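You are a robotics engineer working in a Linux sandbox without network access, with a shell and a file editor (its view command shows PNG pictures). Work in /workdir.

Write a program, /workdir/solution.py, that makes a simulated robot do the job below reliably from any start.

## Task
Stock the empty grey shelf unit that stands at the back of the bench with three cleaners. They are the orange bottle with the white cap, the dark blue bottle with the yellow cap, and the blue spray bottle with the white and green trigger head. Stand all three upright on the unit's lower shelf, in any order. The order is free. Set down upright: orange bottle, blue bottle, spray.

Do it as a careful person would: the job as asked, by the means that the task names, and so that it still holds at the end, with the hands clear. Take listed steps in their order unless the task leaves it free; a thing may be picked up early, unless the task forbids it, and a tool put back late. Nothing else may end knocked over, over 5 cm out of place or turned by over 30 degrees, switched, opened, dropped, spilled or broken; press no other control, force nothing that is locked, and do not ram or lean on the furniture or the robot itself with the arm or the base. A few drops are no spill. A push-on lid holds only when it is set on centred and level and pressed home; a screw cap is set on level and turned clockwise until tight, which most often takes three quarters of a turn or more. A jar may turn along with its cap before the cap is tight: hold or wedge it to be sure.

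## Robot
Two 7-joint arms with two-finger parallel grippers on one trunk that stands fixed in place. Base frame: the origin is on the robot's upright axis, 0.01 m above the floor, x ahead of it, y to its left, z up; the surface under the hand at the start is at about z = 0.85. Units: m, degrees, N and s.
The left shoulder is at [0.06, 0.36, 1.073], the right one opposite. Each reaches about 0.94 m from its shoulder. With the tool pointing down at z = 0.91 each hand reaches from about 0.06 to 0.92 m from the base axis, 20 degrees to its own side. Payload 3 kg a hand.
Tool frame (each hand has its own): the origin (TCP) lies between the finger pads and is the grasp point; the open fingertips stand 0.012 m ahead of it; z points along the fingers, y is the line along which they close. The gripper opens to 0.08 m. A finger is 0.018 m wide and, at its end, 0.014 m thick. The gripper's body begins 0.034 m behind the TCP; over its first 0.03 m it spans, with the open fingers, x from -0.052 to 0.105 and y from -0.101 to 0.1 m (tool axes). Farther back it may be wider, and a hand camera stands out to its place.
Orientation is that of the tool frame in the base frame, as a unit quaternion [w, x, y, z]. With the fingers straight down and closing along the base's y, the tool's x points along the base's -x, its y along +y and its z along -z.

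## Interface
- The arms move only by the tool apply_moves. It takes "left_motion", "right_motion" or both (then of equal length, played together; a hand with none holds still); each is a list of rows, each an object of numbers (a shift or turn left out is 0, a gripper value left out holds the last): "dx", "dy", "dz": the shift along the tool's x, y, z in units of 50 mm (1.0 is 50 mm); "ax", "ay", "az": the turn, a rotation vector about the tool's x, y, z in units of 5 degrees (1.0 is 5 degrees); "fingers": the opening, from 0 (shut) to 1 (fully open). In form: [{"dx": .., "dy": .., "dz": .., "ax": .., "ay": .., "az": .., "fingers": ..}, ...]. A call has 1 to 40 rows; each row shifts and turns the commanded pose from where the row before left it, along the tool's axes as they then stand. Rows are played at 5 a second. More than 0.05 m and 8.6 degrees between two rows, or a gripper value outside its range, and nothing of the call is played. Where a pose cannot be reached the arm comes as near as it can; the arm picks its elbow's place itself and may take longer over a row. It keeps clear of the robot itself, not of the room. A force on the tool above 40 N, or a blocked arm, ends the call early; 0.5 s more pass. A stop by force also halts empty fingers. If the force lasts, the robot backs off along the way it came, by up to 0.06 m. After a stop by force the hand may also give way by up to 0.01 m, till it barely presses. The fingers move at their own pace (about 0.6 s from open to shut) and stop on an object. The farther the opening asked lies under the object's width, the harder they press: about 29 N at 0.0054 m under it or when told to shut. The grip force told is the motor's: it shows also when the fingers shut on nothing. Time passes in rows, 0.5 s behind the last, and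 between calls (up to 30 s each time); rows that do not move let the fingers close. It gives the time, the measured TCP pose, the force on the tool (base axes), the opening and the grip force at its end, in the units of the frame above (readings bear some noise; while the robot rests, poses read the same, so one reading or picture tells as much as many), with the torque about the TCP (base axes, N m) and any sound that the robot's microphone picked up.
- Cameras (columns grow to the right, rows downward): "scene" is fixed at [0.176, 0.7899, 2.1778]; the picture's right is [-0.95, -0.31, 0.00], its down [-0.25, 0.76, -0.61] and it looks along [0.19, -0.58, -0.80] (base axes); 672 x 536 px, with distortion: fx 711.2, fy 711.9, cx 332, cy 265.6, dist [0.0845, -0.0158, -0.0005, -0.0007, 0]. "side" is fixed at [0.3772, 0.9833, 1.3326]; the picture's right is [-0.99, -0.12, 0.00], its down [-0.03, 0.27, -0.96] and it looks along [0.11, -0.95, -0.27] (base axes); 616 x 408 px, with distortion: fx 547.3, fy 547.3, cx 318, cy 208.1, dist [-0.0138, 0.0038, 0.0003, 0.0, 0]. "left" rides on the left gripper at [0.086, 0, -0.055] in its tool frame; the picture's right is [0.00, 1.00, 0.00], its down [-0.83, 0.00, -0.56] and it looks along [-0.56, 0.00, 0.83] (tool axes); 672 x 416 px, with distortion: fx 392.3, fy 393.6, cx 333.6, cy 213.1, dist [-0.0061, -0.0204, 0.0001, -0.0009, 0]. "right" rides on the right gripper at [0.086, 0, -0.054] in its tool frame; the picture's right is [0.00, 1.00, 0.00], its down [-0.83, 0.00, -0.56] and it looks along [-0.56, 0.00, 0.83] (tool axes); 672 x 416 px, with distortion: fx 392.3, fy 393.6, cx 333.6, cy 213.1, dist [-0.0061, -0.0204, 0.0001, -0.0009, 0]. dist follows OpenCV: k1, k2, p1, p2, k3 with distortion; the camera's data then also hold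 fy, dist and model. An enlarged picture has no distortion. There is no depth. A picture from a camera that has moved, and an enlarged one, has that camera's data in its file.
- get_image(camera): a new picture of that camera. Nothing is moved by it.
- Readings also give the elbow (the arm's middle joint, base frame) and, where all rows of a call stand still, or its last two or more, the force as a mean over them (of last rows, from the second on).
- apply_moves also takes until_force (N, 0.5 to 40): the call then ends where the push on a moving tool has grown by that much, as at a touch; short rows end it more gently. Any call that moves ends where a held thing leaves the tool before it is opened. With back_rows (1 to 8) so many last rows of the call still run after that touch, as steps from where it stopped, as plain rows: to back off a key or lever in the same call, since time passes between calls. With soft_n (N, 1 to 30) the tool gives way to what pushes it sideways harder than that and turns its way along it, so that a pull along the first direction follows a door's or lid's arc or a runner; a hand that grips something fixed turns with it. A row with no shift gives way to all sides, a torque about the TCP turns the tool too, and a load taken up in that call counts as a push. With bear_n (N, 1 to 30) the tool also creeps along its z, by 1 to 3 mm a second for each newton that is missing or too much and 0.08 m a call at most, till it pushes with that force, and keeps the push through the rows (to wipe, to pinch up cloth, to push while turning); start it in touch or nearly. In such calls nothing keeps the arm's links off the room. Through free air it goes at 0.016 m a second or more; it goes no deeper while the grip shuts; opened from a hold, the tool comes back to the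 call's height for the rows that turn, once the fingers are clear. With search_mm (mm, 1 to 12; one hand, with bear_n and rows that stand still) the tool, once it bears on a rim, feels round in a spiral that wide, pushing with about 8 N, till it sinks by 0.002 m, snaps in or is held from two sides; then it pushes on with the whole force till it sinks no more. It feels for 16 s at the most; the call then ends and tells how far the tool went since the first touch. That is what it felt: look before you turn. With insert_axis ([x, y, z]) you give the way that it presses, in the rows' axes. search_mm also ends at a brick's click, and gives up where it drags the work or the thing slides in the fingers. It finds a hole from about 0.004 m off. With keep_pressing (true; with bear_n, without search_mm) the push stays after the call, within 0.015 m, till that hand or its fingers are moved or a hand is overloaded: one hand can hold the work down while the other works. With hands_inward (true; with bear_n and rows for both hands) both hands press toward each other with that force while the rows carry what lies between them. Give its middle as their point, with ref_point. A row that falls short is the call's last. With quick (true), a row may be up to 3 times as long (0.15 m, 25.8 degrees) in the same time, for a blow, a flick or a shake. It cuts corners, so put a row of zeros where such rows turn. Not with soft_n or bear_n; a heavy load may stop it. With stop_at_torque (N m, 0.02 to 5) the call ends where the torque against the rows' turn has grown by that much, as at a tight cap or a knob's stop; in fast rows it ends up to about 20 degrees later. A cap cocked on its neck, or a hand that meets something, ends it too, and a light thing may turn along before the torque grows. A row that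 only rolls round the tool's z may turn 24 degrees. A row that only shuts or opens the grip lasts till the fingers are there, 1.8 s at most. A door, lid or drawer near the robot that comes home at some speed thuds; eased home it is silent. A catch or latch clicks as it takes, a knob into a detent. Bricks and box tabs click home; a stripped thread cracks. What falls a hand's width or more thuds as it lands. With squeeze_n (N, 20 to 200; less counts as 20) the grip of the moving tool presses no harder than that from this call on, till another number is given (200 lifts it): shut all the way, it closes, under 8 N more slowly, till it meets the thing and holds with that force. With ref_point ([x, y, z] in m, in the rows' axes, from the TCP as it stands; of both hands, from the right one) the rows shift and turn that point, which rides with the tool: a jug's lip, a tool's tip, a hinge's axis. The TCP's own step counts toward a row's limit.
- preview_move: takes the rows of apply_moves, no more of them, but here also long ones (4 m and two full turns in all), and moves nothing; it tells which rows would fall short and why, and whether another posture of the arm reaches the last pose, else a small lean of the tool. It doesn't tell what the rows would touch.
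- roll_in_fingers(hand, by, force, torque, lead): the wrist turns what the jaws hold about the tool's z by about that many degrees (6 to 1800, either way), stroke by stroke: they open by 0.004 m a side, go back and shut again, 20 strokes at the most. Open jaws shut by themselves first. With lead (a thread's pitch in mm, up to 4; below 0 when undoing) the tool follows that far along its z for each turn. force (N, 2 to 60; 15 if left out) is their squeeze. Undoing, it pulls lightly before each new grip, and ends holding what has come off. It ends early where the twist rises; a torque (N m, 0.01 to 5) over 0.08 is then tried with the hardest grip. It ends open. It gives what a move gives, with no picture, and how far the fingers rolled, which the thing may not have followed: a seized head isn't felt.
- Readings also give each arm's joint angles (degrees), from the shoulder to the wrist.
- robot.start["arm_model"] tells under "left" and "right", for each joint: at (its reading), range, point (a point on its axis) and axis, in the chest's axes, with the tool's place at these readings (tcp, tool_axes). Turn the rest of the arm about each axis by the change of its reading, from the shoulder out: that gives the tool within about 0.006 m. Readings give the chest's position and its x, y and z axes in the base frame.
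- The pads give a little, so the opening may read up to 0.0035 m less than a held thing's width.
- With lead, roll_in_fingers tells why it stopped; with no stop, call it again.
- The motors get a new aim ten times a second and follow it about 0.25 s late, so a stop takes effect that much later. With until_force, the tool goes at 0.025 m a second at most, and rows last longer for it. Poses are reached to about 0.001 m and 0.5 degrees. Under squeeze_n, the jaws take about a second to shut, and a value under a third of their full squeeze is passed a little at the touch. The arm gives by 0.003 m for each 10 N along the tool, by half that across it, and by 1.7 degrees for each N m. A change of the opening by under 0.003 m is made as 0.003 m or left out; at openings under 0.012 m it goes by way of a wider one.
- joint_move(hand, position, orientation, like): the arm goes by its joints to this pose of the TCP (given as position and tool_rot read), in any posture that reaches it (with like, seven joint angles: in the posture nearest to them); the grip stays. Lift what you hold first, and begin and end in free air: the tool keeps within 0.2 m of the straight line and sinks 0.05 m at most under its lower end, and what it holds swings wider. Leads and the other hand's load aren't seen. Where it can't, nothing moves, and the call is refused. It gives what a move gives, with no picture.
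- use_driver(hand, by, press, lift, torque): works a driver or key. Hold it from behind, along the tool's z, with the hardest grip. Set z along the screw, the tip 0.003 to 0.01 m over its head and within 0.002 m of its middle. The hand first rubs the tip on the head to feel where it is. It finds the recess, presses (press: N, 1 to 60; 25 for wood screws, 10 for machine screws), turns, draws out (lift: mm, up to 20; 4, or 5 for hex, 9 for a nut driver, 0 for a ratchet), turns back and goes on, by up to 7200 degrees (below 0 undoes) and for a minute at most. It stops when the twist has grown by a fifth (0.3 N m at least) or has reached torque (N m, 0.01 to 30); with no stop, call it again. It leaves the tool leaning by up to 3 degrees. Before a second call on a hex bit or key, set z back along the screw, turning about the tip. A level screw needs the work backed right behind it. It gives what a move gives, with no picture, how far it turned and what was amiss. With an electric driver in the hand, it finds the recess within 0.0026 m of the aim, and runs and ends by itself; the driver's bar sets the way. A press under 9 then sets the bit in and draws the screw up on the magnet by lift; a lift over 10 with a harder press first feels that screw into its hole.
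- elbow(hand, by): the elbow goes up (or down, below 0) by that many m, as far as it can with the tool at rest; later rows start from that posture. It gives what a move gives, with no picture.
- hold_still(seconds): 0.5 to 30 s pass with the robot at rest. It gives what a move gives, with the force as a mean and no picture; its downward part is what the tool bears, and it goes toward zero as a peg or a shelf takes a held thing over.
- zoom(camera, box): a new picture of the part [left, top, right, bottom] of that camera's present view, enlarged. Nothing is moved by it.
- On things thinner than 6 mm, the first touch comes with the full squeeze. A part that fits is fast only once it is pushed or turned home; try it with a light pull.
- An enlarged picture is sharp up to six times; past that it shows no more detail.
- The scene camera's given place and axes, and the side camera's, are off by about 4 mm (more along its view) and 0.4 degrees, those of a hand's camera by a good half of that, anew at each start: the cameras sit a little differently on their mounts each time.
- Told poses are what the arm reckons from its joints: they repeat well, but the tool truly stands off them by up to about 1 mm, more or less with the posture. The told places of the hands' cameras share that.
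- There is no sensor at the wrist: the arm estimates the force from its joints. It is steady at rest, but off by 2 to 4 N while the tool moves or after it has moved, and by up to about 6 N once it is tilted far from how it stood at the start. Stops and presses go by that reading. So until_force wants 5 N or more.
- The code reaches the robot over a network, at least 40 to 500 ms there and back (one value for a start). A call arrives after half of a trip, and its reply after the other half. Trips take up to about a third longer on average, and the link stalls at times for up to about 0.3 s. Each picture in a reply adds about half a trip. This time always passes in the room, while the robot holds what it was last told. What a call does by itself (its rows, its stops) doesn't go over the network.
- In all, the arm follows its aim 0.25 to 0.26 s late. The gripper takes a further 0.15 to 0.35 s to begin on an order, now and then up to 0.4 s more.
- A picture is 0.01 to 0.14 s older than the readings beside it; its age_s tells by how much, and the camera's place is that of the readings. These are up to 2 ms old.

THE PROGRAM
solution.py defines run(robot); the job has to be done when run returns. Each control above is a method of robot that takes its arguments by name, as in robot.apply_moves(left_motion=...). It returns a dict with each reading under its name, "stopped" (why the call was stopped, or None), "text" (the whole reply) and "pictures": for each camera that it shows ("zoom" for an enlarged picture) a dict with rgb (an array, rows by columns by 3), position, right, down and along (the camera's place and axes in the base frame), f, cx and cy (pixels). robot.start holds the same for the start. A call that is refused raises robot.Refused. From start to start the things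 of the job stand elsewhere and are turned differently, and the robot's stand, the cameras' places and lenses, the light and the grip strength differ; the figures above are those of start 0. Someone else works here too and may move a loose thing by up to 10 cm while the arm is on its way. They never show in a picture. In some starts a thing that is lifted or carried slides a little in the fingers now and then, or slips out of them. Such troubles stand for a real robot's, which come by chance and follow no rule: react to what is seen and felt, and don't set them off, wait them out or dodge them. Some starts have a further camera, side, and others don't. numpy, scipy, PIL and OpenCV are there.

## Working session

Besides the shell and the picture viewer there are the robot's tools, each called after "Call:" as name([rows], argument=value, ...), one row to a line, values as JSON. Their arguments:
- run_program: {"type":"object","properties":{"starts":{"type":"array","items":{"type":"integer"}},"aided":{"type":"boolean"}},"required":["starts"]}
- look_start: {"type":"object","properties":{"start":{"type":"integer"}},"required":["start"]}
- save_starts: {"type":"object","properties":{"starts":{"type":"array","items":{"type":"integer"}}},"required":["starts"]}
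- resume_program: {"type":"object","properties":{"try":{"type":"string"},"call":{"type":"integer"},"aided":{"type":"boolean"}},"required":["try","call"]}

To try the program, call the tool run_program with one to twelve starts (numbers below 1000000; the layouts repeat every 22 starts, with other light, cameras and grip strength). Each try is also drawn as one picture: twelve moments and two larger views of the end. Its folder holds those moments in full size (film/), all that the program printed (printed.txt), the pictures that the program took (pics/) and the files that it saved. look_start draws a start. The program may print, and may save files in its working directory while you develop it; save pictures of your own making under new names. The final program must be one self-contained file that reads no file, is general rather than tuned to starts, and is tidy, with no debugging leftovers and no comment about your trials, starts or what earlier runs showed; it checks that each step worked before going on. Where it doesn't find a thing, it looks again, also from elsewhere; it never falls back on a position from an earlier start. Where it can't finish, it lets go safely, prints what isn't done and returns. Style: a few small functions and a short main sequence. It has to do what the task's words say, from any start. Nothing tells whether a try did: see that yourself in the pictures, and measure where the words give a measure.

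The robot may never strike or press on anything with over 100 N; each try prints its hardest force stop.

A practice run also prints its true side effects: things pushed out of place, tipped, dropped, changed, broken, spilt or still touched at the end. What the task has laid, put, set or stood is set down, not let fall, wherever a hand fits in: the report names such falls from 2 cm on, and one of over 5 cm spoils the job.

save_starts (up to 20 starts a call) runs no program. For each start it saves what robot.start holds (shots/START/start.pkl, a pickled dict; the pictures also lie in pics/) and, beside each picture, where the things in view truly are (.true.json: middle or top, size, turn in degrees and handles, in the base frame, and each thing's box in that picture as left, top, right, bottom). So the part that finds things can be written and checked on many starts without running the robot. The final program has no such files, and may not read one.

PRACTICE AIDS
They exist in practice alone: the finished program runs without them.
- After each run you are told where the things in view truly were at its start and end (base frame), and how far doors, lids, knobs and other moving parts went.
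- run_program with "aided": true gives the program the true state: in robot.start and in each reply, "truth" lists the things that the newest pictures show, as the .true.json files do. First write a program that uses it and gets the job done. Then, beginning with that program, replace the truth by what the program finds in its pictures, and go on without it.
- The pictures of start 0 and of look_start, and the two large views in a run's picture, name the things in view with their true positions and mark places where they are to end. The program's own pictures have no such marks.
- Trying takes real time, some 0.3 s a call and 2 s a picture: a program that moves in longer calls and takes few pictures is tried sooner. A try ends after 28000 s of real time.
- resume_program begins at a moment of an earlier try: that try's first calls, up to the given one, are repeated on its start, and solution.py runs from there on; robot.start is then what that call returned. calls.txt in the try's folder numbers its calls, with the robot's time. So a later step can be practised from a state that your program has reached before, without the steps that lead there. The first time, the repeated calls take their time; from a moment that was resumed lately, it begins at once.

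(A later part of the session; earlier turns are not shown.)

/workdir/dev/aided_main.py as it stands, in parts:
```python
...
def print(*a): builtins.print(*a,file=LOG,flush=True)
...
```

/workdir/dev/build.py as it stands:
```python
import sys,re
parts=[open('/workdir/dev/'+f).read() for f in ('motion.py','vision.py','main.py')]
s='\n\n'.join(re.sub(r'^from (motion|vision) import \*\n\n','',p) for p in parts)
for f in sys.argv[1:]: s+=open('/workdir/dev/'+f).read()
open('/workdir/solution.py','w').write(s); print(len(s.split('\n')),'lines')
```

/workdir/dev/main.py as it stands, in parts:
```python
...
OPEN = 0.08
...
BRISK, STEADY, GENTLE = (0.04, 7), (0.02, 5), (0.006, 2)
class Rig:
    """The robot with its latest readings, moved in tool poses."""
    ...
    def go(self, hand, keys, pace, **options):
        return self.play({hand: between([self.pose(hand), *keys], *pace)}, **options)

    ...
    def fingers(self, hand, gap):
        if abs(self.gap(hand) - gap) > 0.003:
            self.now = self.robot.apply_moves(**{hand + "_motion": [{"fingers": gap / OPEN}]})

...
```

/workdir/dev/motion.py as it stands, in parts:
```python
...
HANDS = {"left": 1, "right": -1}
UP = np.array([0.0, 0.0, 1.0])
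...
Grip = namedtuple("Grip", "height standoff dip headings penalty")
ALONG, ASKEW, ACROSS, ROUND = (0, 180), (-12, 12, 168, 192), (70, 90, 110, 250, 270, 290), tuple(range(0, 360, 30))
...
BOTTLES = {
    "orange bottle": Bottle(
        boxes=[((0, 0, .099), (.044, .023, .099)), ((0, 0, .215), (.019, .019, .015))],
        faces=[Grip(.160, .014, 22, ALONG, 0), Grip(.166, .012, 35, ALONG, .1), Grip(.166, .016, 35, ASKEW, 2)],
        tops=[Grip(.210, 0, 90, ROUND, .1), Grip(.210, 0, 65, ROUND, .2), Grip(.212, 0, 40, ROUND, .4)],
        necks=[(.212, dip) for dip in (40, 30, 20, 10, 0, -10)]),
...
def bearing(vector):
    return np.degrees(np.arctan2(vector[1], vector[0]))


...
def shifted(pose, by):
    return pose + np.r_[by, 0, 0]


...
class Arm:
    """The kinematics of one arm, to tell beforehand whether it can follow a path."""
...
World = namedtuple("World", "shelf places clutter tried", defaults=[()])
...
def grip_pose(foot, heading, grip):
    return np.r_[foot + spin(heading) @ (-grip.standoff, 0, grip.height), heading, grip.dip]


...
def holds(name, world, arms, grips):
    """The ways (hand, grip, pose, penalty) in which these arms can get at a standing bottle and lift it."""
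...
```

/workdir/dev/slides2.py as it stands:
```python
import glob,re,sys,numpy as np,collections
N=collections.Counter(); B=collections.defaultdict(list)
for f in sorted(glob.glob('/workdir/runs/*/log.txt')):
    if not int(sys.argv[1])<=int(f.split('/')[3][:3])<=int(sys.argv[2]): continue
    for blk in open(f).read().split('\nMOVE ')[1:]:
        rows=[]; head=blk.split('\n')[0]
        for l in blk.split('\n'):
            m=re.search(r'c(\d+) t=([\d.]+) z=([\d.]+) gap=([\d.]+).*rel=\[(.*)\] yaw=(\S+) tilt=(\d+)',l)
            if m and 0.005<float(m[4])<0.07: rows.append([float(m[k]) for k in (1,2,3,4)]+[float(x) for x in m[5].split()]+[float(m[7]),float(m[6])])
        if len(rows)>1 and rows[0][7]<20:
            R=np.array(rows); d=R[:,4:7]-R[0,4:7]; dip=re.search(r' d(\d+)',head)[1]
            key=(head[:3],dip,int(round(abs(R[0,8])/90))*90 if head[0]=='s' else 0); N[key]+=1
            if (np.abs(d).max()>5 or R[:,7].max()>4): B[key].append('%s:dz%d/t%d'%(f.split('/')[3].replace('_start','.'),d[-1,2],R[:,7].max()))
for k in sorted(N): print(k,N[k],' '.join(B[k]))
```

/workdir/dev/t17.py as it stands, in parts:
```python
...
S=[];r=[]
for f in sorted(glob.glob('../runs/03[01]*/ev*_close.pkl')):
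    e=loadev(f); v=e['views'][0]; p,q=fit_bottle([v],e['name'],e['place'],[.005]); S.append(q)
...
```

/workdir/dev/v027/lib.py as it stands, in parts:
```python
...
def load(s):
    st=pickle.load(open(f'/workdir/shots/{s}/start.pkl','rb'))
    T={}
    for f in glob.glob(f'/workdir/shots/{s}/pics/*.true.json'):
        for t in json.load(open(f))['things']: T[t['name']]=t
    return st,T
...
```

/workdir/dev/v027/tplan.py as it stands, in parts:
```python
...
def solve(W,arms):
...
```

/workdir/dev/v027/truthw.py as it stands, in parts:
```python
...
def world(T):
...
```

Call:
resume_program(try="037_start130", call=109, aided=true)

```text
start 130: the program ran to its end; ended at 294 s after 32 calls; force stops 0; side effects: none; picture: runs/044_start130/film.png
truly, at the start (base frame, m): bathroom cleaner bottle middle [0.395, 0.144, 0.97], turned 121.0 degrees; lower display shelf top [0.894, 0.038, 0.928], turned -83.0 degrees; toilet gel bottle middle [0.456, -0.178, 0.951], turned 136.0 degrees; glass cleaner spray middle [0.66, -0.042, 0.986], turned 169.0 degrees; toilet gel cap middle [0.456, -0.178, 1.052], turned 136.0 degrees; bathroom cleaner cap middle [0.395, 0.144, 1.072], turned 121.0 degrees; front glass spray trigger middle [0.691, -0.048, 1.071], turned to -0.0 degrees (shut 0.0, open 20.0); boxed bulb middle [0.723, -0.226, 0.915], turned -71.0 degrees; print key middle [0.781, -0.428, 0.959], slid to -0.0 (shut 0.0, open 0.002); clear key middle [0.787, -0.483, 0.959], slid to -0.0 (shut 0.0, open 0.002); labeller roll lid middle [0.87, -0.448, 0.963], turned to -0.0 degrees (shut 0.0, open 105.0)
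truly, at the end (base frame, m): bathroom cleaner bottle middle [0.395, 0.144, 0.97], turned 122.0 degrees; lower display shelf top [0.894, 0.038, 0.928], turned -83.0 degrees; toilet gel bottle middle [0.9, -0.088, 1.021], turned -154.0 degrees; glass cleaner spray middle [0.891, 0.042, 1.056], turned -140.0 degrees; bathroom cleaner cap middle [0.395, 0.144, 1.072], turned 122.0 degrees; left bench drawer middle [0.411, -0.099, 0.738], slid to 0.0 (shut 0.0, open 0.33)
truly, parts that move: front glass spray trigger turns from 0 (shut) to 20 (open) degrees: -0 at the start, -0 to -0 on the way, -0 at the end; print key slides from 0 (shut) to 2 (open) mm: -0 at the start, -0 to -0 on the way, -0 at the end; clear key slides from 0 (shut) to 2 (open) mm: -0 at the start, -0 to -0 on the way, -0 at the end; labeller roll lid turns from 0 (shut) to 105 (open) degrees: -0 at the start, -0 to -0 on the way, -0 at the end; left bench drawer slides from 0 (shut) to 330 (open) mm: 0 at the start, 0 to 0 on the way, 0 at the end
up z 1.1046 gap 0.0796 g 0.0 F [-0.7, -0.9, -0.9]  ([0.395, 0.144, 0.97], 0)
shut 0.0335 z 1.1042 gap 0.0332 g 0.1 F [-0.8, -0.8, -0.9]  ([0.395, 0.144, 0.97], 0)
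  press z 1.0993 gap 0.0332 g 0.1 F [-3.4, 0.5, 23.0]  ([0.395, 0.144, 0.971], 0)
  ease z 1.099 gap 0.0332 g 0.2 F [-3.8, 0.8, 27.0]  ([0.396, 0.144, 0.971], 0)
  open z 1.0993 gap 0.08 g 0.1 F [-0.8, -0.8, -0.6]  ([0.395, 0.144, 0.97], 0)
  up z 1.0916 gap 0.08 g 0.0 F [0.5, -0.8, 0.8]  ([0.395, 0.144, 0.97], 0)
shut 0.0295 z 1.0917 gap 0.0358 g 28.4 F [0.1, -1.2, 0.8]  ([0.396, 0.144, 0.971], 0)
  press z 1.0917 gap 0.0358 g 29.0 F [-0.3, -0.7, 4.4]  ([0.396, 0.144, 0.971], 0)
  ease z 1.0935 gap 0.0358 g 28.5 F [-1.9, -0.8, -5.7]  ([0.395, 0.144, 0.972], 0)
  open z 1.0936 gap 0.0799 g 0.0 F [-1.3, -0.8, -1.5]  ([0.395, 0.144, 0.97], 0)
  up z 1.1059 gap 0.0799 g 0.0 F [1.6, -0.1, -0.5]  ([0.395, 0.144, 0.97], 0)
shut 0.026 z 1.106 gap 0.0262 g 0.0 F [2.7, 0.3, -0.7]  ([0.395, 0.144, 0.97], 0)
  press z 1.0992 gap 0.0262 g 0.1 F [-3.5, 3.1, 22.7]  ([0.395, 0.144, 0.971], 0)
  ease z 1.0992 gap 0.0262 g 0.2 F [-3.2, 3.7, 24.9]  ([0.395, 0.144, 0.971], 0)
  open z 1.0994 gap 0.08 g 0.1 F [0.4, -1.2, -0.1]  ([0.395, 0.144, 0.97], 0)
  up z 1.0927 gap 0.08 g 0.0 F [0.0, -1.0, 0.3]  ([0.395, 0.144, 0.97], 0)
```

```bash
cd /workdir/dev; python build.py; python slides2.py 0 99; echo; grep -H -B1 -A2 "STOP" ../runs/0[2-4]*/log.txt | sed 's#../runs/##; s#/log.txt##' | cut -c1-150 | head -120
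```

```text
899 lines
('blu', '22', 0) 19 024.17:dz-10/t7 024.18:dz-5/t1
('blu', '35', 0) 30 013.6:dz-4/t7 014.17:dz-4/t5 016.17:dz-3/t5 031.17:dz-6/t2
('blu', '40', 0) 6 
('blu', '65', 0) 11 031.111:dz-28/t4
('blu', '90', 0) 14 
('ora', '22', 0) 28 024.17:dz-4/t5 031.17:dz-7/t2
('ora', '35', 0) 19 014.10:dz-1/t5 018.17:dz-2/t6
('ora', '65', 0) 19 018.11:dz-39/t35 024.17:dz-27/t1
('ora', '90', 0) 14 018.14:dz-27/t1
('spr', '22', 0) 9 012.0:dz-2/t5 013.8:dz-6/t3 028.111:dz-19/t1 028.111:dz-51/t82 030.0:dz-15/t51
('spr', '22', 180) 13 
('spr', '35', 0) 19 018.17:dz-137/t92 028.111:dz-15/t17 028.111:dz-14/t6 028.111:dz-15/t6 028.111:dz-14/t3 030.111:dz-24/t11
('spr', '35', 180) 13 031.17:dz-34/t22 034.121:dz-5/t1
('spr', '65', 0) 13 030.111:dz-22/t1 031.111:dz-20/t1
('spr', '65', 180) 12 
('spr', '90', 0) 6 018.14:dz-29/t1
('spr', '90', 180) 19 023.17:dz-19/t0 042.129:dz-30/t0

028_start111-   c37 t=72.4 z=0.954 gap=0.0428 g=43 Fz=0.1 rel=[23.  1. 31.] yaw=-2 tilt=0
028_start111:   STOP call 38 stopped in row 5 (right hand): the held thing left the tool; the commanded pose is now the
028_start111-   c38 t=73.7 z=0.977 gap=0.0331 g=0 Fz=0.5 rel=[43. -1. 16.] yaw=2 tilt=17
028_start111-   c39 t=74.7 z=0.977 gap=0.0799 g=0 Fz=0.3 rel=[15.  0. 12.] yaw=2 tilt=5
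--
028_start111-   c56 t=106.4 z=0.955 gap=0.0428 g=41 Fz=-0.3 rel=[25.  0. 31.] yaw=-1 tilt=1
028_start111:   STOP call 57 stopped in row 4 (right hand): the held thing left the tool; the commanded pose is now the
028_start111-   c57 t=107.5 z=0.972 gap=0.0360 g=1 Fz=-2.4 rel=[37.  0. 17.] yaw=-1 tilt=6
028_start111-   c58 t=108.5 z=0.972 gap=0.0799 g=0 Fz=-2.4 rel=[23.  1. 13.] yaw=-1 tilt=0
--
028_start111-   c84 t=154.0 z=0.954 gap=0.0421 g=41 Fz=0.2 rel=[25.  1. 31.] yaw=-0 tilt=0
028_start111:   STOP call 85 stopped in row 4 (right hand): the held thing left the tool; the commanded pose is now the
028_start111-   c85 t=155.2 z=0.973 gap=0.0328 g=1 Fz=1.2 rel=[38.  1. 16.] yaw=-0 tilt=6
028_start111-   c86 t=156.1 z=0.973 gap=0.0799 g=0 Fz=0.4 rel=[23.  1. 13.] yaw=1 tilt=0
--
028_start111-   c134 t=243.2 z=0.954 gap=0.0425 g=43 Fz=0.5 rel=[24.  0. 31.] yaw=-1 tilt=0
028_start111:   STOP call 135 stopped in row 4 (right hand): the held thing left the tool; the commanded pose is now the
028_start111-   c135 t=244.4 z=0.970 gap=0.0360 g=2 Fz=0.4 rel=[34.  1. 17.] yaw=0 tilt=3
028_start111-   c136 t=245.8 z=0.971 gap=0.0796 g=0 Fz=0.7 rel=[26.  2. 14.] yaw=0 tilt=0
--
028_start111-   c321 t=600.7 z=0.946 gap=0.0461 g=42 Fz=-3.5 rel=[ 35.   8. -12.] yaw=-87 tilt=62
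028_start111:   STOP call 322 stopped in row 5 (right hand): the held thing left the tool; the commanded pose is now the
028_start111-   c322 t=602.0 z=0.963 gap=0.0400 g=0 Fz=-1.8 rel=[ -3.  38. -84.] yaw=-91 tilt=92
028_start111-   c323 t=603.0 z=0.962 gap=0.0799 g=0 Fz=-1.8 rel=[ -3.  39. -83.] yaw=-92 tilt=91
--
028_start111-   c431 t=787.6 z=0.871 gap=0.0364 g=43 Fz=-0.7 rel=[51.  9.  8.] yaw=-88 tilt=91
028_start111:   STOP call 432 stopped in row 9 (right hand): the held thing left the tool; the commanded pose is now the
028_start111-   c432 t=789.9 z=0.911 gap=0.0263 g=0 Fz=-1.7 rel=[ 43.  11. -32.] yaw=-87 tilt=91
028_start111-   c433 t=790.9 z=0.911 gap=0.0796 g=0 Fz=-1.6 rel=[ 42.   9. -31.] yaw=-87 tilt=91
--
029_start111-   c1 t=73.5 z=0.962 gap=0.0428 g=42 Fz=-3.8 rel=[29.  0. 29.] yaw=-2 tilt=9
029_start111:   STOP call 2 stopped in row 2 (right hand): the held thing left the tool; the commanded pose is now the
029_start111-   c2 t=74.7 z=0.971 gap=0.0000 g=30 Fz=0.2 rel=[145.   6. -14.] yaw=-9 tilt=63
029_start111-   c3 t=75.7 z=0.978 gap=0.0000 g=30 Fz=-0.2 rel=[ 332.  113. -432.] yaw=-100 tilt=170
--
030_start111-   c48 t=86.9 z=0.960 gap=0.0436 g=42 Fz=1.1 rel=[28.  1. 25.] yaw=-2 tilt=1
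030_start111:   STOP call 49 stopped in row 7 (right hand): the held thing left the tool; the commanded pose is now the
030_start111-   c49 t=89.1 z=0.991 gap=0.0371 g=0 Fz=0.6 rel=[37.  1.  1.] yaw=-0 tilt=11
030_start111-   c50 t=91.0 z=0.991 gap=0.0796 g=0 Fz=0.5 rel=[30.  1. -1.] yaw=-0 tilt=8
--
031_start111-   c15 t=47.0 z=1.042 gap=0.0295 g=43 Fz=-0.2 rel=[  2.  -1. -91.] yaw=-61 tilt=0
031_start111:   STOP call 16 stopped in row 6 (right hand): the held thing left the tool; the commanded pose is now the
031_start111-   c16 t=48.8 z=1.071 gap=0.0180 g=0 Fz=-1.2 rel=[   5.   -5. -119.] yaw=-37 tilt=4
031_start111-   c17 t=49.8 z=1.071 gap=0.0799 g=0 Fz=-0.7 rel=[   1.  -12. -121.] yaw=-37 tilt=0
--
031_start17-   c202 t=484.6 z=0.898 gap=0.0519 g=25 Fz=-2.7 rel=[30. -7.  1.] yaw=89 tilt=86
031_start17:   STOP call 203 stopped in row 9 (left hand): the held thing left the tool; the commanded pose is now the 
031_start17-   c203 t=486.9 z=0.901 gap=0.0410 g=8 Fz=2.7 rel=[ 48.  -4. -10.] yaw=95 tilt=91
031_start17-   c204 t=489.4 z=0.900 gap=0.0437 g=24 Fz=4.2 rel=[42. -6. -9.] yaw=94 tilt=91
--
031_start17-   c292 t=676.4 z=1.109 gap=0.0242 g=25 Fz=-1.2 rel=[   0.    0. -113.] yaw=0 tilt=0
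031_start17:   STOP call 293 stopped in row 6 (right hand): the held thing left the tool; the commanded pose is now the
031_start17-   c293 t=678.6 z=1.138 gap=0.0000 g=20 Fz=1.1 rel=[  -2.    1. -141.] yaw=1 tilt=1
031_start17-   c294 t=679.9 z=1.138 gap=0.0800 g=0 Fz=-0.1 rel=[  -3.   -2. -142.] yaw=1 tilt=0
--
042_start129-   c16 t=32.9 z=1.124 gap=0.0238 g=26 Fz=-4.2 rel=[  -2.   -1. -136.] yaw=-180 tilt=0
042_start129:   STOP call 17 stopped in row 12 (right hand): the held thing left the tool; the commanded pose is now th
042_start129-   c17 t=35.9 z=1.126 gap=0.0137 g=0 Fz=0.6 rel=[  -6.   -2. -141.] yaw=-177 tilt=0
042_start129-   c18 t=37.1 z=1.127 gap=0.0796 g=0 Fz=0.3 rel=[  -7.   -2. -142.] yaw=-177 tilt=0
```

```bash
cd /workdir/dev; cat > x_rim.py <<'EOF'

def run(robot):
    def tr():
        t=[t for t in robot.get_image(camera='left').get('truth',[]) if t['name']=='bathroom cleaner bottle']
        return (t[0]['centre'],t[0]['tilt']) if t else None
    def mv(tag,rows,**k):
        r=robot.apply_moves(left_motion=rows,**k); r['tr']=tr()
        print(tag,'z',r['left_position'][2],'gap',r['left_finger_gap'],'g',r['left_grip_force'],'Fz',r['left_ft_force'][2],(r['stopped'] or '')[:70],r['tr'])
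        return r
    r=mv('up',[{'dz':-45/50},{'dz':0}])
    for gap,step in ((.0335,.02),(.0295,.02),(.033,.035),(.0295,.035)):
        r=robot.apply_moves(left_motion=[{'fingers':gap/.08}])
        r=mv(f'press {gap}',[{'dz':step/.05},{'dz':(.04-step)/.05},{'dz':0}])
        r=mv('  open',[{'fingers':1}])
        if abs(r['tr'][0][1]-.144)>.004 or r['tr'][1]>2: break
        r=robot.apply_moves(left_motion=[{'dz':(r['left_position'][2]-1.113)/.05},{'dz':0}])
EOF
python build.py x_rim.py
```

```text
915 lines
```

Call:
resume_program(try="037_start130", call=109, aided=true)

```text
start 130: the program ran to its end; ended at 270 s after 7 calls; force stops 1, the hardest at 50 N; side effects: none; picture: runs/045_start130/film.png
truly, at the start (base frame, m): bathroom cleaner bottle middle [0.395, 0.144, 0.97], turned 121.0 degrees; lower display shelf top [0.894, 0.038, 0.928], turned -83.0 degrees; toilet gel bottle middle [0.456, -0.178, 0.951], turned 136.0 degrees; glass cleaner spray middle [0.66, -0.042, 0.986], turned 169.0 degrees; toilet gel cap middle [0.456, -0.178, 1.052], turned 136.0 degrees; bathroom cleaner cap middle [0.395, 0.144, 1.072], turned 121.0 degrees; front glass spray trigger middle [0.691, -0.048, 1.071], turned to -0.0 degrees (shut 0.0, open 20.0); boxed bulb middle [0.723, -0.226, 0.915], turned -71.0 degrees; print key middle [0.781, -0.428, 0.959], slid to -0.0 (shut 0.0, open 0.002); clear key middle [0.787, -0.483, 0.959], slid to -0.0 (shut 0.0, open 0.002); labeller roll lid middle [0.87, -0.448, 0.963], turned to -0.0 degrees (shut 0.0, open 105.0)
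truly, at the end (base frame, m): bathroom cleaner bottle middle [0.386, 0.138, 0.972], turned 121.0 degrees; lower display shelf top [0.894, 0.038, 0.928], turned -83.0 degrees; toilet gel bottle middle [0.9, -0.088, 1.021], turned -154.0 degrees; glass cleaner spray middle [0.891, 0.042, 1.056], turned -140.0 degrees; bathroom cleaner cap middle [0.377, 0.132, 1.073], turned 121.0 degrees; left bench drawer middle [0.411, -0.099, 0.738], slid to 0.0 (shut 0.0, open 0.33)
truly, parts that move: front glass spray trigger turns from 0 (shut) to 20 (open) degrees: -0 at the start, -0 to -0 on the way, -0 at the end; print key slides from 0 (shut) to 2 (open) mm: -0 at the start, -0 to -0 on the way, -0 at the end; clear key slides from 0 (shut) to 2 (open) mm: -0 at the start, -0 to -0 on the way, -0 at the end; labeller roll lid turns from 0 (shut) to 105 (open) degrees: -0 at the start, -0 to -0 on the way, -0 at the end; left bench drawer slides from 0 (shut) to 330 (open) mm: 0 at the start, 0 to 0 on the way, 0 at the end
up z 1.1132 gap 0.0796 g 0.0 Fz -1.3  ([0.395, 0.144, 0.97], 0)
press 0.0335 z 1.0995 gap 0.0331 g 0.0 Fz 3.0 stopped in row 3 (left hand): the force on the tool passed its limit a ([0.395, 0.144, 0.97], 0)
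  open z 1.099 gap 0.08 g 0.0 Fz -0.5  ([0.386, 0.138, 0.972], 6)
```

```bash
cd /workdir/dev; cat > x_cap.py <<'EOF'

def run(robot):
    rig,hand,rng=Rig.__new__(Rig),'left',np.random.default_rng(SEED)
    rig.robot,rig.now=robot,robot.start
    def tr():
        t=[t for t in robot.get_image(camera='left').get('truth',[]) if t['name']=='bathroom cleaner bottle']
        return t[0]
    def st(): r=rig.now; return f"z {r['left_position'][2]} gap {r['left_finger_gap']} g {r['left_grip_force']} F {r['left_ft_force']} {(r['stopped'] or '')[:90]}"
    for i in range(N):
        if i%6==0: foot=np.r_[tr()['centre'][:2],.8575]
        h,dip,z=-50+rng.uniform(-20,20),rng.choice(DIPS),Z+rng.uniform(-.002,.002)
        pose=grip_pose(foot+np.r_[rng.uniform(-.002,.002,2),0],h,Grip(z,0,dip,0,0))
        rig.go(hand,[pose],STEADY); bad=None
        rig.now=robot.apply_moves(left_motion=[{'fingers':0}],**OPT)
        if rig.now['stopped'] or rig.gap(hand)<.034: bad='shut'
        for tag,by in (('lift',(0,0,.03)),('down',(0,0,0))):
            if not bad:
                ok=rig.go(hand,[shifted(pose,by)],GENTLE)
                if not ok or rig.gap(hand)<.034: bad=tag
        if bad: print(i,bad,'h %.0f dip %d z %.4f'%(h,dip,z),st(),tr()['centre']); return
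        rig.fingers(hand,OPEN)
    print('no event in',N,st())
SEED,N,DIPS,Z,OPT=0,120,(90,65),.210,{}
EOF
python build.py x_cap.py; python - <<'EOF'
import cv2,json,glob,numpy as np
I=cv2.imread('/workdir/runs/037_start130/pics/144_left.png')[216:,60:400]
cv2.imwrite('b.png',cv2.resize(I,None,fx=2.5,fy=2.5,interpolation=cv2.INTER_CUBIC))
for f in ('133_left','133_right','155_left','101_left','101_right'):
    try: j=json.load(open(f'/workdir/runs/037_start129/pics/{f}.json')); print(f,j['position'],np.degrees(np.arcsin(-(0.83*j['along'][2]-0.56*j['down'][2]))))
    except Exception as e: pass
EOF
```

```text
922 lines
133_left [0.6537, 0.0982, 1.1875] nan
155_left [0.6144, 0.0757, 1.144] 64.79528351247792
101_left [0.2311, 0.0279, 0.9575] 21.99946896665739<stdin>:5: RuntimeWarning: invalid value encountered in arcsin
```

View /workdir/dev/b.png

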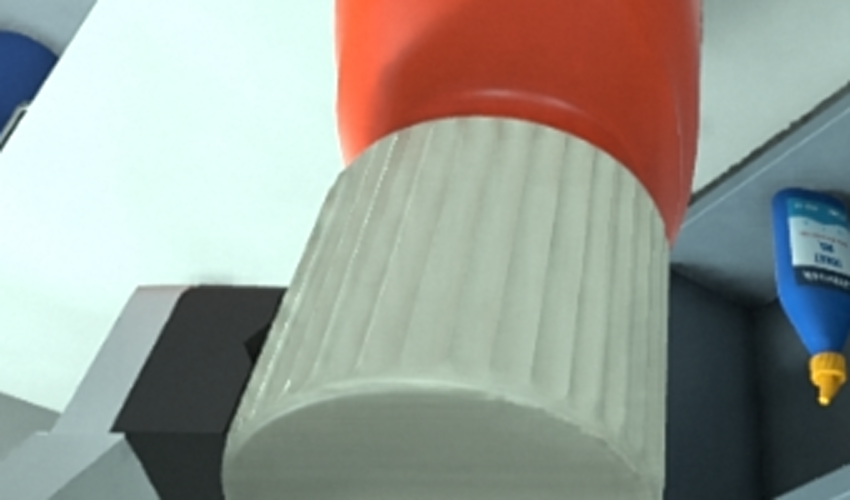

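Call:
resume_program(try="037_start130", call=109, aided=true)

```text
start 130: the program ran to its end; ended at 319 s after 30 calls; force stops 0; side effects: none; picture: runs/046_start130/film.png
truly, at the start (base frame, m): bathroom cleaner bottle middle [0.395, 0.144, 0.97], turned 121.0 degrees; lower display shelf top [0.894, 0.038, 0.928], turned -83.0 degrees; toilet gel bottle middle [0.456, -0.178, 0.951], turned 136.0 degrees; glass cleaner spray middle [0.66, -0.042, 0.986], turned 169.0 degrees; toilet gel cap middle [0.456, -0.178, 1.052], turned 136.0 degrees; bathroom cleaner cap middle [0.395, 0.144, 1.072], turned 121.0 degrees; front glass spray trigger middle [0.691, -0.048, 1.071], turned to -0.0 degrees (shut 0.0, open 20.0); boxed bulb middle [0.723, -0.226, 0.915], turned -71.0 degrees; print key middle [0.781, -0.428, 0.959], slid to -0.0 (shut 0.0, open 0.002); clear key middle [0.787, -0.483, 0.959], slid to -0.0 (shut 0.0, open 0.002); labeller roll lid middle [0.87, -0.448, 0.963], turned to -0.0 degrees (shut 0.0, open 105.0)
truly, at the end (base frame, m): bathroom cleaner bottle middle [0.391, 0.139, 0.971], turned 120.0 degrees; lower display shelf top [0.894, 0.038, 0.928], turned -83.0 degrees; toilet gel bottle middle [0.9, -0.088, 1.021], turned -154.0 degrees; glass cleaner spray middle [0.891, 0.042, 1.056], turned -140.0 degrees; bathroom cleaner cap middle [0.386, 0.136, 1.073], turned 120.0 degrees; left bench drawer middle [0.411, -0.099, 0.738], slid to 0.0 (shut 0.0, open 0.33)
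truly, parts that move: front glass spray trigger turns from 0 (shut) to 20 (open) degrees: -0 at the start, -0 to -0 on the way, -0 at the end; print key slides from 0 (shut) to 2 (open) mm: -0 at the start, -0 to -0 on the way, -0 at the end; clear key slides from 0 (shut) to 2 (open) mm: -0 at the start, -0 to -0 on the way, -0 at the end; labeller roll lid turns from 0 (shut) to 105 (open) degrees: -0 at the start, -0 to -0 on the way, -0 at the end; left bench drawer slides from 0 (shut) to 330 (open) mm: 0 at the start, 0 to 0 on the way, 0 at the end
5 lift h -44 dip 90 z 0.2105 z 1.1022 gap 0.0307 g 0.3 F [-0.1, -2.0, -1.4] stopped in row 7 (left hand): the held thing left the tool; the commanded pose is now the  [0.402, 0.145, 0.971]
```

```bash
cd /workdir/dev; python build.py; mkdir -p v032; cp motion.py vision.py main.py v032/; cat tplan.py; cat trand.py; cat truthw.py; nproc; free -g
```

```text
899 lines
import sys,time
from lib import load
from motion import *
from truthw import world
def solve(W,arms):
    out=[]; t0=time.time(); ok=False
    while len(out)<14:
        if all(shelved(p,W.shelf) for p in W.places.values()): ok=True; break
        m=next_move(W,arms)
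        if not m: out.append('FAIL'); break
        up=upright(W.places[m.name]); W=after(m if m.pinch else m._replace(carry=m.carry[:2]),W); c=m.carry; p=W.places[m.name]
        out.append(f"{m.name[:3]}/{m.hand[0]}/{'S%.2f'%local(p[0],W.shelf)[1] if shelved(p,W.shelf) else 'sh' if up else 'UP' if upright(p) else 'DRAG' if m.pinch else 'RAKE'} h{c[0][3]:.0f}>{c[-1][3]:.0f} d{c[0][4]:.0f}{'' if up else '>%.0f'%c[-1][4]}{' HIGH' if m.cost>5 else ' ASKEW' if m.cost>2 else ''}")
    return ok,len(out),f'{time.time()-t0:.0f}s '+' | '.join(out)
if __name__=='__main__':
  for s in map(int,sys.argv[1:]):
    st,T=load(s); print(s,*solve(World(*world(T)),{h:Arm(st,h) for h in HANDS})[1:],flush=True)
import sys,pickle,signal
from tplan import *
import motion
L=[World(*world(load(s)[1])) for s in range(22)]
SP=np.array([local(p[0],W.shelf)[:2] for W in L for p in W.places.values()])
def rand(seed):
    rng=np.random.default_rng(seed); W=L[seed%22]; d=np.r_[rng.uniform(-.008,.008),rng.uniform(-.02,.02),rng.uniform(-.008,.008)]
    shelf=(W.shelf[0]+d,W.shelf[1]@spin(rng.uniform(-1,1))); W=World(shelf,{},[(c+d,a,h) for c,a,h in W.clutter])
    for n in BOTTLES:
        while True:
            x,y=SP[rng.integers(66)]+rng.normal(0,.025,2); q=(on_bench(x,y,shelf),spin(rng.uniform(0,360)))
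            others=[b for o,a in W.places.items() for b in boxes_at(a,BOTTLES[o].boxes)]+W.clutter+boxes_at(W.shelf,[(np.mean(s,1),np.ptp(s,axis=1)/2) for s in ROOM[1:]])
            if -0.62<x<-.145 and y<0.27 and gaps(placed(bottle_balls(n),q[0][None],q[1][None]),others).min()>0.03: W.places[n]=q; break
    return load(seed%22)[0],W
class Late(Exception): pass
def late(*a): raise Late
if __name__=='__main__':
  signal.signal(signal.SIGALRM,late)
  for seed in eval(sys.argv[1]):
    st,W=rand(seed); signal.alarm(int(sys.argv[2]))
    try: ok,k,t=solve(W,{h:Arm(st,h) for h in HANDS})
    except Late: ok,k,t=False,0,'LATE'
    print(seed,'OK' if ok else 'BAD',k,t if not ok or 'HIGH' in t or 'ASK' in t else t.split()[0],flush=True)
import numpy as np
from motion import spin,UP
NAMES={'orange bottle':'bathroom cleaner bottle','blue bottle':'toilet gel bottle','spray':'glass cleaner spray'}
def heading_of(R): return np.degrees(np.arctan2(R[1,0],R[0,0]))
def world(T):
    s=T['lower display shelf']; shelf=(np.array(s['top']),spin(s['yaw']+90))
    places={}
    for n,m in NAMES.items():
        t=T[m]; R=spin(t['yaw']); p=np.array([*t['centre'][:2],t['foot_top_z'][0]])
        if n=='spray': p=p+R[:,0]*0.0085
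        places[n]=(p,R)
    b=T['boxed bulb']
    return shelf,places,[(np.array(b['centre']),spin(b['yaw']),np.array(b['size'])/2)]
2
               total        used        free      shared  buff/cache   available
Mem:               3           0           3           0           0           3
Swap:              0           0           0
```

```bash
cd /workdir/dev; export OMP_NUM_THREADS=1
sed -i "s|{' HIGH' if m.cost>5|{' CAP' if m.name!='spray' and up and abs(c[-1][2]-p[0][2])>.175 else ''}{' HIGH' if m.cost>5|" tplan.py
cat > tcap.py <<'EOF'
import sys,signal
from tplan import *
import motion
for n in sys.argv[1].split(','):
    if n:
        B=BOTTLES[n+' bottle']; BOTTLES[n+' bottle']=B._replace(tops=[g._replace(penalty=g.penalty+2.5) for g in B.tops])
for s in eval(sys.argv[2]):
    st,T=load(s); print(s,*solve(World(*world(T)),{h:Arm(st,h) for h in HANDS})[1:],flush=True)
EOF
(timeout 570 python tcap.py "" "range(22)" > p0.txt 2>&1 &); timeout 570 python tcap.py orange,blue "range(22)" > p1.txt 2>&1; for f in p0 p1; do echo $f; python - $f.txt <<'EOF'
import sys
for l in open(sys.argv[1]):
    print(*l.split()[:3],*[m.split('/')[0][-3:]+('*' if 'HIGH' in m else '') for m in l.split(' | ') if 'CAP' in m or 'HIGH' in m],end='; ')
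print()
EOF
done
```

```text
p0
0 5 10s blu; 1 5 35s blu; 2 5 16s blu; 3 6 25s blu; 4 5 11s blu; 5 4 5s ora; 6 6 18s ora blu; 7 5 14s ora blu; 8 5 12s; 9 5 10s blu; 10 5 6s blu ora; 11 6 71s ora ora; 12 4 8s ora; 13 5 15s blu; 14 6 22s ora blu; 15 4 7s; 16 5 10s blu; 17 5 8s ora; 18 5 15s blu ora; 19 5 10s blu; 20 6 19s blu ora; 21 6 9s ora blu; 
p1
0 5 28s blu; 1 5 111s; 2 6 81s; 3 6 43s; 4 6 49s; 5 4 12s; 6 7 106s; 7 5 35s; 8 5 12s; 9 5 13s; 10 5 74s blu ora; 
```

```bash
cd /workdir/dev; export OMP_NUM_THREADS=1; cat p1.txt; cat > tways.py <<'EOF'
import sys
from tplan import *
for s in range(22):
    st,T=load(s); W=World(*world(T)); arms={h:Arm(st,h) for h in HANDS}; out=[]
    for n in ('orange bottle','blue bottle'):
        W1=W._replace(places={n:W.places[n]}); B=BOTTLES[n]
        G=B.faces+[B.faces[0]._replace(dip=10),B.faces[0]._replace(headings=ASKEW),B.faces[2]._replace(headings=(-24,24,156,204))]
        H=holds(n,W1,arms,G); p=W.places[n]
        out.append(f"{n[:3]} ({p[0][0]:.2f},{p[0][1]:.2f}) {(bearing(p[1][:,0])+90)%180-90:.0f}: "+','.join(str(sum(g==x[1] for x in H)) for g in G))
    print(s,' | '.join(out),flush=True)
EOF
python tways.py
```

```text
0 5 28s spr/l/sh h1>-121 d90 | spr/r/S-0.00 h59>37 d22 | ora/l/S0.13 h33>-3 d35 | blu/r/sh h122>97 d40 CAP ASKEW | blu/l/S-0.13 h-23>-3 d35
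1 5 111s spr/r/sh h10>16 d65 | spr/l/sh h28>-110 d65 | spr/r/S0.13 h58>30 d35 | blu/r/S0.00 h79>6 d35 ASKEW | ora/r/S-0.12 h-4>0 d35
2 6 81s ora/r/S0.00 h102>29 d22 | spr/l/sh h-25>-45 d65 | spr/l/S0.13 h-45>-29 d22 | blu/l/sh h-85>-64 d22 | blu/r/sh h116>57 d22 | blu/r/S-0.12 h57>23 d35
3 6 43s spr/l/sh h-30>-114 d65 | spr/r/S0.00 h66>44 d22 | ora/l/sh h-102>-54 d22 | ora/l/S0.13 h-54>-8 d35 | blu/l/sh h-29>-114 d35 | blu/r/S-0.12 h66>26 d22
4 6 49s spr/r/sh h84>44 d35 | spr/r/S-0.00 h44>34 d22 | ora/l/S0.13 h54>0 d35 | blu/l/sh h-73>-127 d22 | blu/l/sh h53>62 d22 | blu/r/S-0.13 h62>22 d35
5 4 12s spr/l/S-0.00 h-40>-32 d22 | blu/r/S-0.12 h-20>-4 d22 | ora/r/sh h107>114 d22 | ora/l/S0.12 h-66>-20 d35
6 7 106s ora/l/sh h-84>-57 d22 | ora/l/S0.00 h-57>-29 d22 | spr/r/sh h-22>-39 d65 | spr/l/S0.12 h-39>-23 d22 | blu/l/sh h-123>-64 d35 | blu/r/sh h116>45 d22 | blu/r/S-0.12 h45>23 d35
7 5 35s spr/r/S0.00 h93>37 d35 | ora/l/sh h-92>-43 d35 | ora/r/S0.13 h-43>1 d22 | blu/l/sh h11>16 d22 | blu/r/S-0.12 h16>1 d35
8 5 12s spr/r/sh h5>121 d90 | spr/l/S0.00 h-59>-31 d35 | blu/r/sh h104>43 d35 | blu/r/S-0.12 h43>27 d22 | ora/r/S0.13 h-6>3 d22
9 5 13s spr/l/sh h-33>-118 d90 | spr/r/S0.00 h62>40 d22 | ora/r/S-0.13 h76>16 d35 | blu/r/sh h126>122 d22 | blu/l/S0.12 h-58>-18 d35
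10 5 74s spr/r/S-0.12 h79>26 d35 | blu/l/sh h36>-60 d90 CAP ASKEW | blu/l/S0.00 h-60>-32 d22 | ora/l/sh h-24>-42 d90 CAP ASKEW | ora/l/S0.13 h-42>-26 d22
0 ora (0.37,0.16) 33: 1,2,2,0,2,3 | blu (0.27,-0.30) 2: 0,0,0,0,0,0
1 ora (0.39,0.11) -4: 1,1,1,0,1,2 | blu (0.39,0.01) 67: 1,1,3,0,3,2
2 ora (0.42,0.13) -78: 1,1,3,1,3,3 | blu (0.29,-0.28) -85: 1,1,1,0,1,2
3 ora (0.41,0.08) 78: 2,2,4,2,3,3 | blu (0.36,-0.18) -29: 1,1,2,0,1,2
4 ora (0.41,0.19) 54: 2,2,5,2,3,3 | blu (0.53,-0.27) -73: 1,1,1,0,1,2
5 ora (0.41,0.23) -73: 1,1,3,1,3,3 | blu (0.58,-0.23) -20: 2,2,3,0,2,1
6 ora (0.42,0.10) -84: 2,2,3,2,3,3 | blu (0.34,0.02) 57: 1,1,1,0,1,2
7 ora (0.38,0.09) 88: 2,2,3,2,3,2 | blu (0.27,-0.01) 11: 1,1,2,0,2,2
8 ora (0.37,0.14) -6: 1,0,1,0,1,1 | blu (0.35,-0.07) -76: 1,2,2,0,2,2
9 ora (0.34,0.19) 76: 1,2,3,1,3,3 | blu (0.27,-0.23) -54: 1,1,1,0,0,0
10 ora (0.34,0.19) -24: 0,0,0,0,0,1 | blu (0.48,0.12) 36: 1,1,4,0,3,4
11 ora (0.44,0.23) 82: 2,2,5,2,5,5 | blu (0.53,-0.21) -24: 2,2,3,0,2,0
12 ora (0.35,0.10) -52: 1,1,1,1,1,1 | blu (0.46,-0.03) -84: 2,2,3,0,3,3
13 ora (0.41,0.15) 19: 1,1,3,1,2,1 | blu (0.50,-0.39) -37: 0,0,0,0,0,3
14 ora (0.33,0.18) 22: 0,0,1,0,1,3 | blu (0.26,-0.28) 16: 0,0,0,0,0,0
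15 ora (0.36,0.12) 35: 1,2,4,1,4,3 | blu (0.30,-0.24) -73: 1,1,2,0,2,2
16 ora (0.40,0.06) 36: 1,2,4,1,3,3 | blu (0.34,-0.18) 57: 1,1,1,0,1,1
17 ora (0.42,0.13) -30: 0,0,0,0,0,1 | blu (0.45,-0.27) -61: 1,1,5,0,4,3
18 ora (0.43,0.21) -44: 0,0,1,0,1,1 | blu (0.48,-0.14) 47: 1,1,1,0,1,2
19 ora (0.37,0.12) 30: 1,2,3,0,2,3 | blu (0.54,-0.20) 4: 0,0,0,0,1,2
20 ora (0.40,0.14) -59: 1,1,2,1,2,1 | blu (0.46,-0.18) -44: 1,1,4,0,3,4
21 ora (0.33,0.32) -37: 0,0,1,0,1,1 | blu (0.45,-0.19) 5: 0,0,0,0,1,1
```

```bash
cd /workdir/dev; cat > x_cap.py <<'EOF'

def run(robot):
    rig,hand,rng=Rig.__new__(Rig),'left',np.random.default_rng(SEED)
    rig.robot,rig.now=robot,robot.start
    def tr():
        return [t for t in robot.get_image(camera='left').get('truth',[]) if t['name']==NAME][0]
    def st(): r=rig.now; return f"z {r['left_position'][2]} gap {r['left_finger_gap']} g {r['left_grip_force']} Fz {r['left_ft_force'][2]} {(r['stopped'] or '')[30:60]}"
    fresh=True
    for i in range(N):
        if i%10==0 or fresh: foot=np.r_[tr()['centre'][:2],.8575]
        h,dip,z=H+rng.uniform(-20,20),rng.choice(DIPS),Z+rng.uniform(-.002,.002)
        pose=grip_pose(foot+np.r_[rng.uniform(-.002,.002,2),0],h,Grip(z,0,dip,0,0))
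        rig.go(hand,[shifted(pose,.04*UP),pose] if fresh else [pose],STEADY); bad=fresh=None
        rig.now=robot.apply_moves(left_motion=[{'fingers':0}],**OPT)
        if rig.now['stopped'] or rig.gap(hand)<W: bad='shut'
        for tag,by in (('lift',(0,0,.03)),('down',(0,0,.001))):
            if not bad:
                ok=rig.go(hand,[shifted(pose,by)],GENTLE,**({'until_force':8} if tag=='down' else {}))
                if (not ok and tag=='lift') or rig.gap(hand)<W: bad=tag
        s=st(); rig.fingers(hand,OPEN)
        if bad:
            rig.go(hand,[shifted(rig.pose(hand),.04*UP)],STEADY); robot.hold_still(seconds=3); t=tr(); fresh=True
            print(i,bad,'dip %d z %.4f'%(dip,z),s,t['centre'],t['tilt'])
            if abs(t['foot_top_z'][0]-.8575)>.01 or t['tilt']>10: return
    print('done',N)
NAME,W,H='bathroom cleaner bottle',.034,-50
SEED,N,DIPS,Z,OPT=1,150,(90,65),.210,{}
EOF
python build.py x_cap.py
```

```text
926 lines
```

Call:
resume_program(try="037_start130", call=109, aided=true)

```text
start 130: the program ran to its end; ended at 1741 s after 779 calls; force stops 1, the hardest at 40 N; side effects: none; picture: runs/047_start130/film.png
truly, at the start (base frame, m): bathroom cleaner bottle middle [0.395, 0.144, 0.97], turned 121.0 degrees; lower display shelf top [0.894, 0.038, 0.928], turned -83.0 degrees; toilet gel bottle middle [0.456, -0.178, 0.951], turned 136.0 degrees; glass cleaner spray middle [0.66, -0.042, 0.986], turned 169.0 degrees; toilet gel cap middle [0.456, -0.178, 1.052], turned 136.0 degrees; bathroom cleaner cap middle [0.395, 0.144, 1.072], turned 121.0 degrees; front glass spray trigger middle [0.691, -0.048, 1.071], turned to -0.0 degrees (shut 0.0, open 20.0); boxed bulb middle [0.723, -0.226, 0.915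], turned -71.0 degrees; print key middle [0.781, -0.428, 0.959], slid to -0.0 (shut 0.0, open 0.002); clear key middle [0.787, -0.483, 0.959], slid to -0.0 (shut 0.0, open 0.002); labeller roll lid middle [0.87, -0.448, 0.963], turned to -0.0 degrees (shut 0.0, open 105.0)
truly, at the end (base frame, m): bathroom cleaner bottle middle [0.413, 0.088, 0.97], turned 113.0 degrees; lower display shelf top [0.894, 0.038, 0.928], turned -83.0 degrees; toilet gel bottle middle [0.9, -0.088, 1.021], turned -154.0 degrees; glass cleaner spray middle [0.891, 0.042, 1.056], turned -140.0 degrees; bathroom cleaner cap middle [0.413, 0.088, 1.072], turned 113.0 degrees; left bench drawer middle [0.411, -0.099, 0.738], slid to 0.0 (shut 0.0, open 0.33)
truly, parts that move: front glass spray trigger turns from 0 (shut) to 20 (open) degrees: -0 at the start, -0 to -0 on the way, -0 at the end; print key slides from 0 (shut) to 2 (open) mm: -0 at the start, -0 to -0 on the way, -0 at the end; clear key slides from 0 (shut) to 2 (open) mm: -0 at the start, -0 to -0 on the way, -0 at the end; labeller roll lid turns from 0 (shut) to 105 (open) degrees: -0 at the start, -0 to -0 on the way, -0 at the end; left bench drawer slides from 0 (shut) to 330 (open) mm: 0 at the start, 0 to 0 on the way, 0 at the end
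7 lift dip 90 z 0.2111 z 1.1003 gap 0.0 g 31.9 Fz 2.0 the held thing left the tool;  [0.387, 0.138, 0.97] 0
42 lift dip 90 z 0.2105 z 1.1021 gap 0.0298 g 0.1 Fz 0.5 the held thing left the tool;  [0.4, 0.121, 0.97] 0
44 lift dip 90 z 0.2102 z 1.079 gap 0.0362 g 0.0 Fz -2.9 the force on the tool passed i [0.401, 0.119, 0.97] 0
52 lift dip 90 z 0.2107 z 1.1014 gap 0.0298 g 0.1 Fz -0.1 the held thing left the tool;  [0.402, 0.108, 0.97] 0
68 shut dip 90 z 0.2113 z 1.0686 gap 0.031 g 40.9 Fz -0.9  [0.392, 0.102, 0.971] 0
done 150
```

```bash
cd /workdir/dev; sed -i 's/^SEED,N,DIPS,Z,OPT=.*/SEED,N,DIPS,Z,OPT=2,300,(80,80,65,40),.212,{}/' x_cap.py; sed -i 's/rig.go(hand,\[shifted(pose,.04\*UP),pose\] if fresh else \[pose\],STEADY); bad=fresh=None/rig.go(hand,[shifted(pose,.04*UP),pose] if fresh else [pose],STEADY); bad=fresh=None; home=np.clip((.42,.12)-foot[:2],-.002,.002); foot[:2]+=home/; s/((.lift.,(0,0,.03)),(.down.,(0,0,.001)))/(("lift",(*home,.03)),("down",(*home,.001)))/' x_cap.py; grep -n home x_cap.py | cut -c1-150; python build.py x_cap.py
```

```text
13:        rig.go(hand,[shifted(pose,.04*UP),pose] if fresh else [pose],STEADY); bad=fresh=None; home=np.clip((.42,.12)-foot[:2],-.002,.002); foot[:2]
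16:        for tag,by in (("lift",(*home,.03)),("down",(*home,.001))):
926 lines
```

Call:
resume_program(try="037_start130", call=109, aided=true)

```text
start 130: the program ran to its end; ended at 3227 s after 1542 calls; force stops 0; side effects: none; picture: runs/048_start130/film.png
truly, at the start (base frame, m): bathroom cleaner bottle middle [0.395, 0.144, 0.97], turned 121.0 degrees; lower display shelf top [0.894, 0.038, 0.928], turned -83.0 degrees; toilet gel bottle middle [0.456, -0.178, 0.951], turned 136.0 degrees; glass cleaner spray middle [0.66, -0.042, 0.986], turned 169.0 degrees; toilet gel cap middle [0.456, -0.178, 1.052], turned 136.0 degrees; bathroom cleaner cap middle [0.395, 0.144, 1.072], turned 121.0 degrees; front glass spray trigger middle [0.691, -0.048, 1.071], turned to -0.0 degrees (shut 0.0, open 20.0); boxed bulb middle [0.723, -0.226, 0.915], turned -71.0 degrees; print key middle [0.781, -0.428, 0.959], slid to -0.0 (shut 0.0, open 0.002); clear key middle [0.787, -0.483, 0.959], slid to -0.0 (shut 0.0, open 0.002); labeller roll lid middle [0.87, -0.448, 0.963], turned to -0.0 degrees (shut 0.0, open 105.0)
truly, at the end (base frame, m): bathroom cleaner bottle middle [0.435, 0.114, 0.971], turned 118.0 degrees; lower display shelf top [0.894, 0.038, 0.928], turned -83.0 degrees; toilet gel bottle middle [0.9, -0.088, 1.021], turned -154.0 degrees; glass cleaner spray middle [0.891, 0.042, 1.056], turned -140.0 degrees; bathroom cleaner cap middle [0.435, 0.114, 1.072], turned 119.0 degrees; left bench drawer middle [0.411, -0.099, 0.738], slid to 0.0 (shut 0.0, open 0.33)
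truly, parts that move: front glass spray trigger turns from 0 (shut) to 20 (open) degrees: -0 at the start, -0 to -0 on the way, -0 at the end; print key slides from 0 (shut) to 2 (open) mm: -0 at the start, -0 to -0 on the way, -0 at the end; clear key slides from 0 (shut) to 2 (open) mm: -0 at the start, -0 to -0 on the way, -0 at the end; labeller roll lid turns from 0 (shut) to 105 (open) degrees: -0 at the start, -0 to -0 on the way, -0 at the end; left bench drawer slides from 0 (shut) to 330 (open) mm: 0 at the start, 0 to 0 on the way, 0 at the end
138 lift dip 80 z 0.2116 z 1.1008 gap 0.0304 g 0.0 Fz 2.3 the held thing left the tool;  [0.418, 0.118, 0.97] 0
186 lift dip 40 z 0.2129 z 1.102 gap 0.0294 g 0.1 Fz -0.4 the held thing left the tool;  [0.422, 0.11, 0.97] 0
264 lift dip 80 z 0.2133 z 1.1016 gap 0.0301 g 0.6 Fz 1.2 the held thing left the tool;  [0.417, 0.118, 0.971] 0
289 lift dip 65 z 0.2134 z 1.1015 gap 0.0286 g 0.0 Fz -1.1 the held thing left the tool;  [0.429, 0.106, 0.97] 0
299 shut dip 65 z 0.2133 z 1.0707 gap 0.0338 g 41.5 Fz -0.2  [0.435, 0.114, 0.971] 0
done 300
```

```bash
cd /workdir/dev; sed -i 's/^SEED,N,DIPS,Z,OPT=.*/SEED,N,DIPS,Z,OPT=3,300,(90,80,65),.222,{}/; s/^NAME,W,H=.*/NAME,W,H="bathroom cleaner bottle",.035,-50/' x_cap.py; python build.py x_cap.py
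```

```text
926 lines
```

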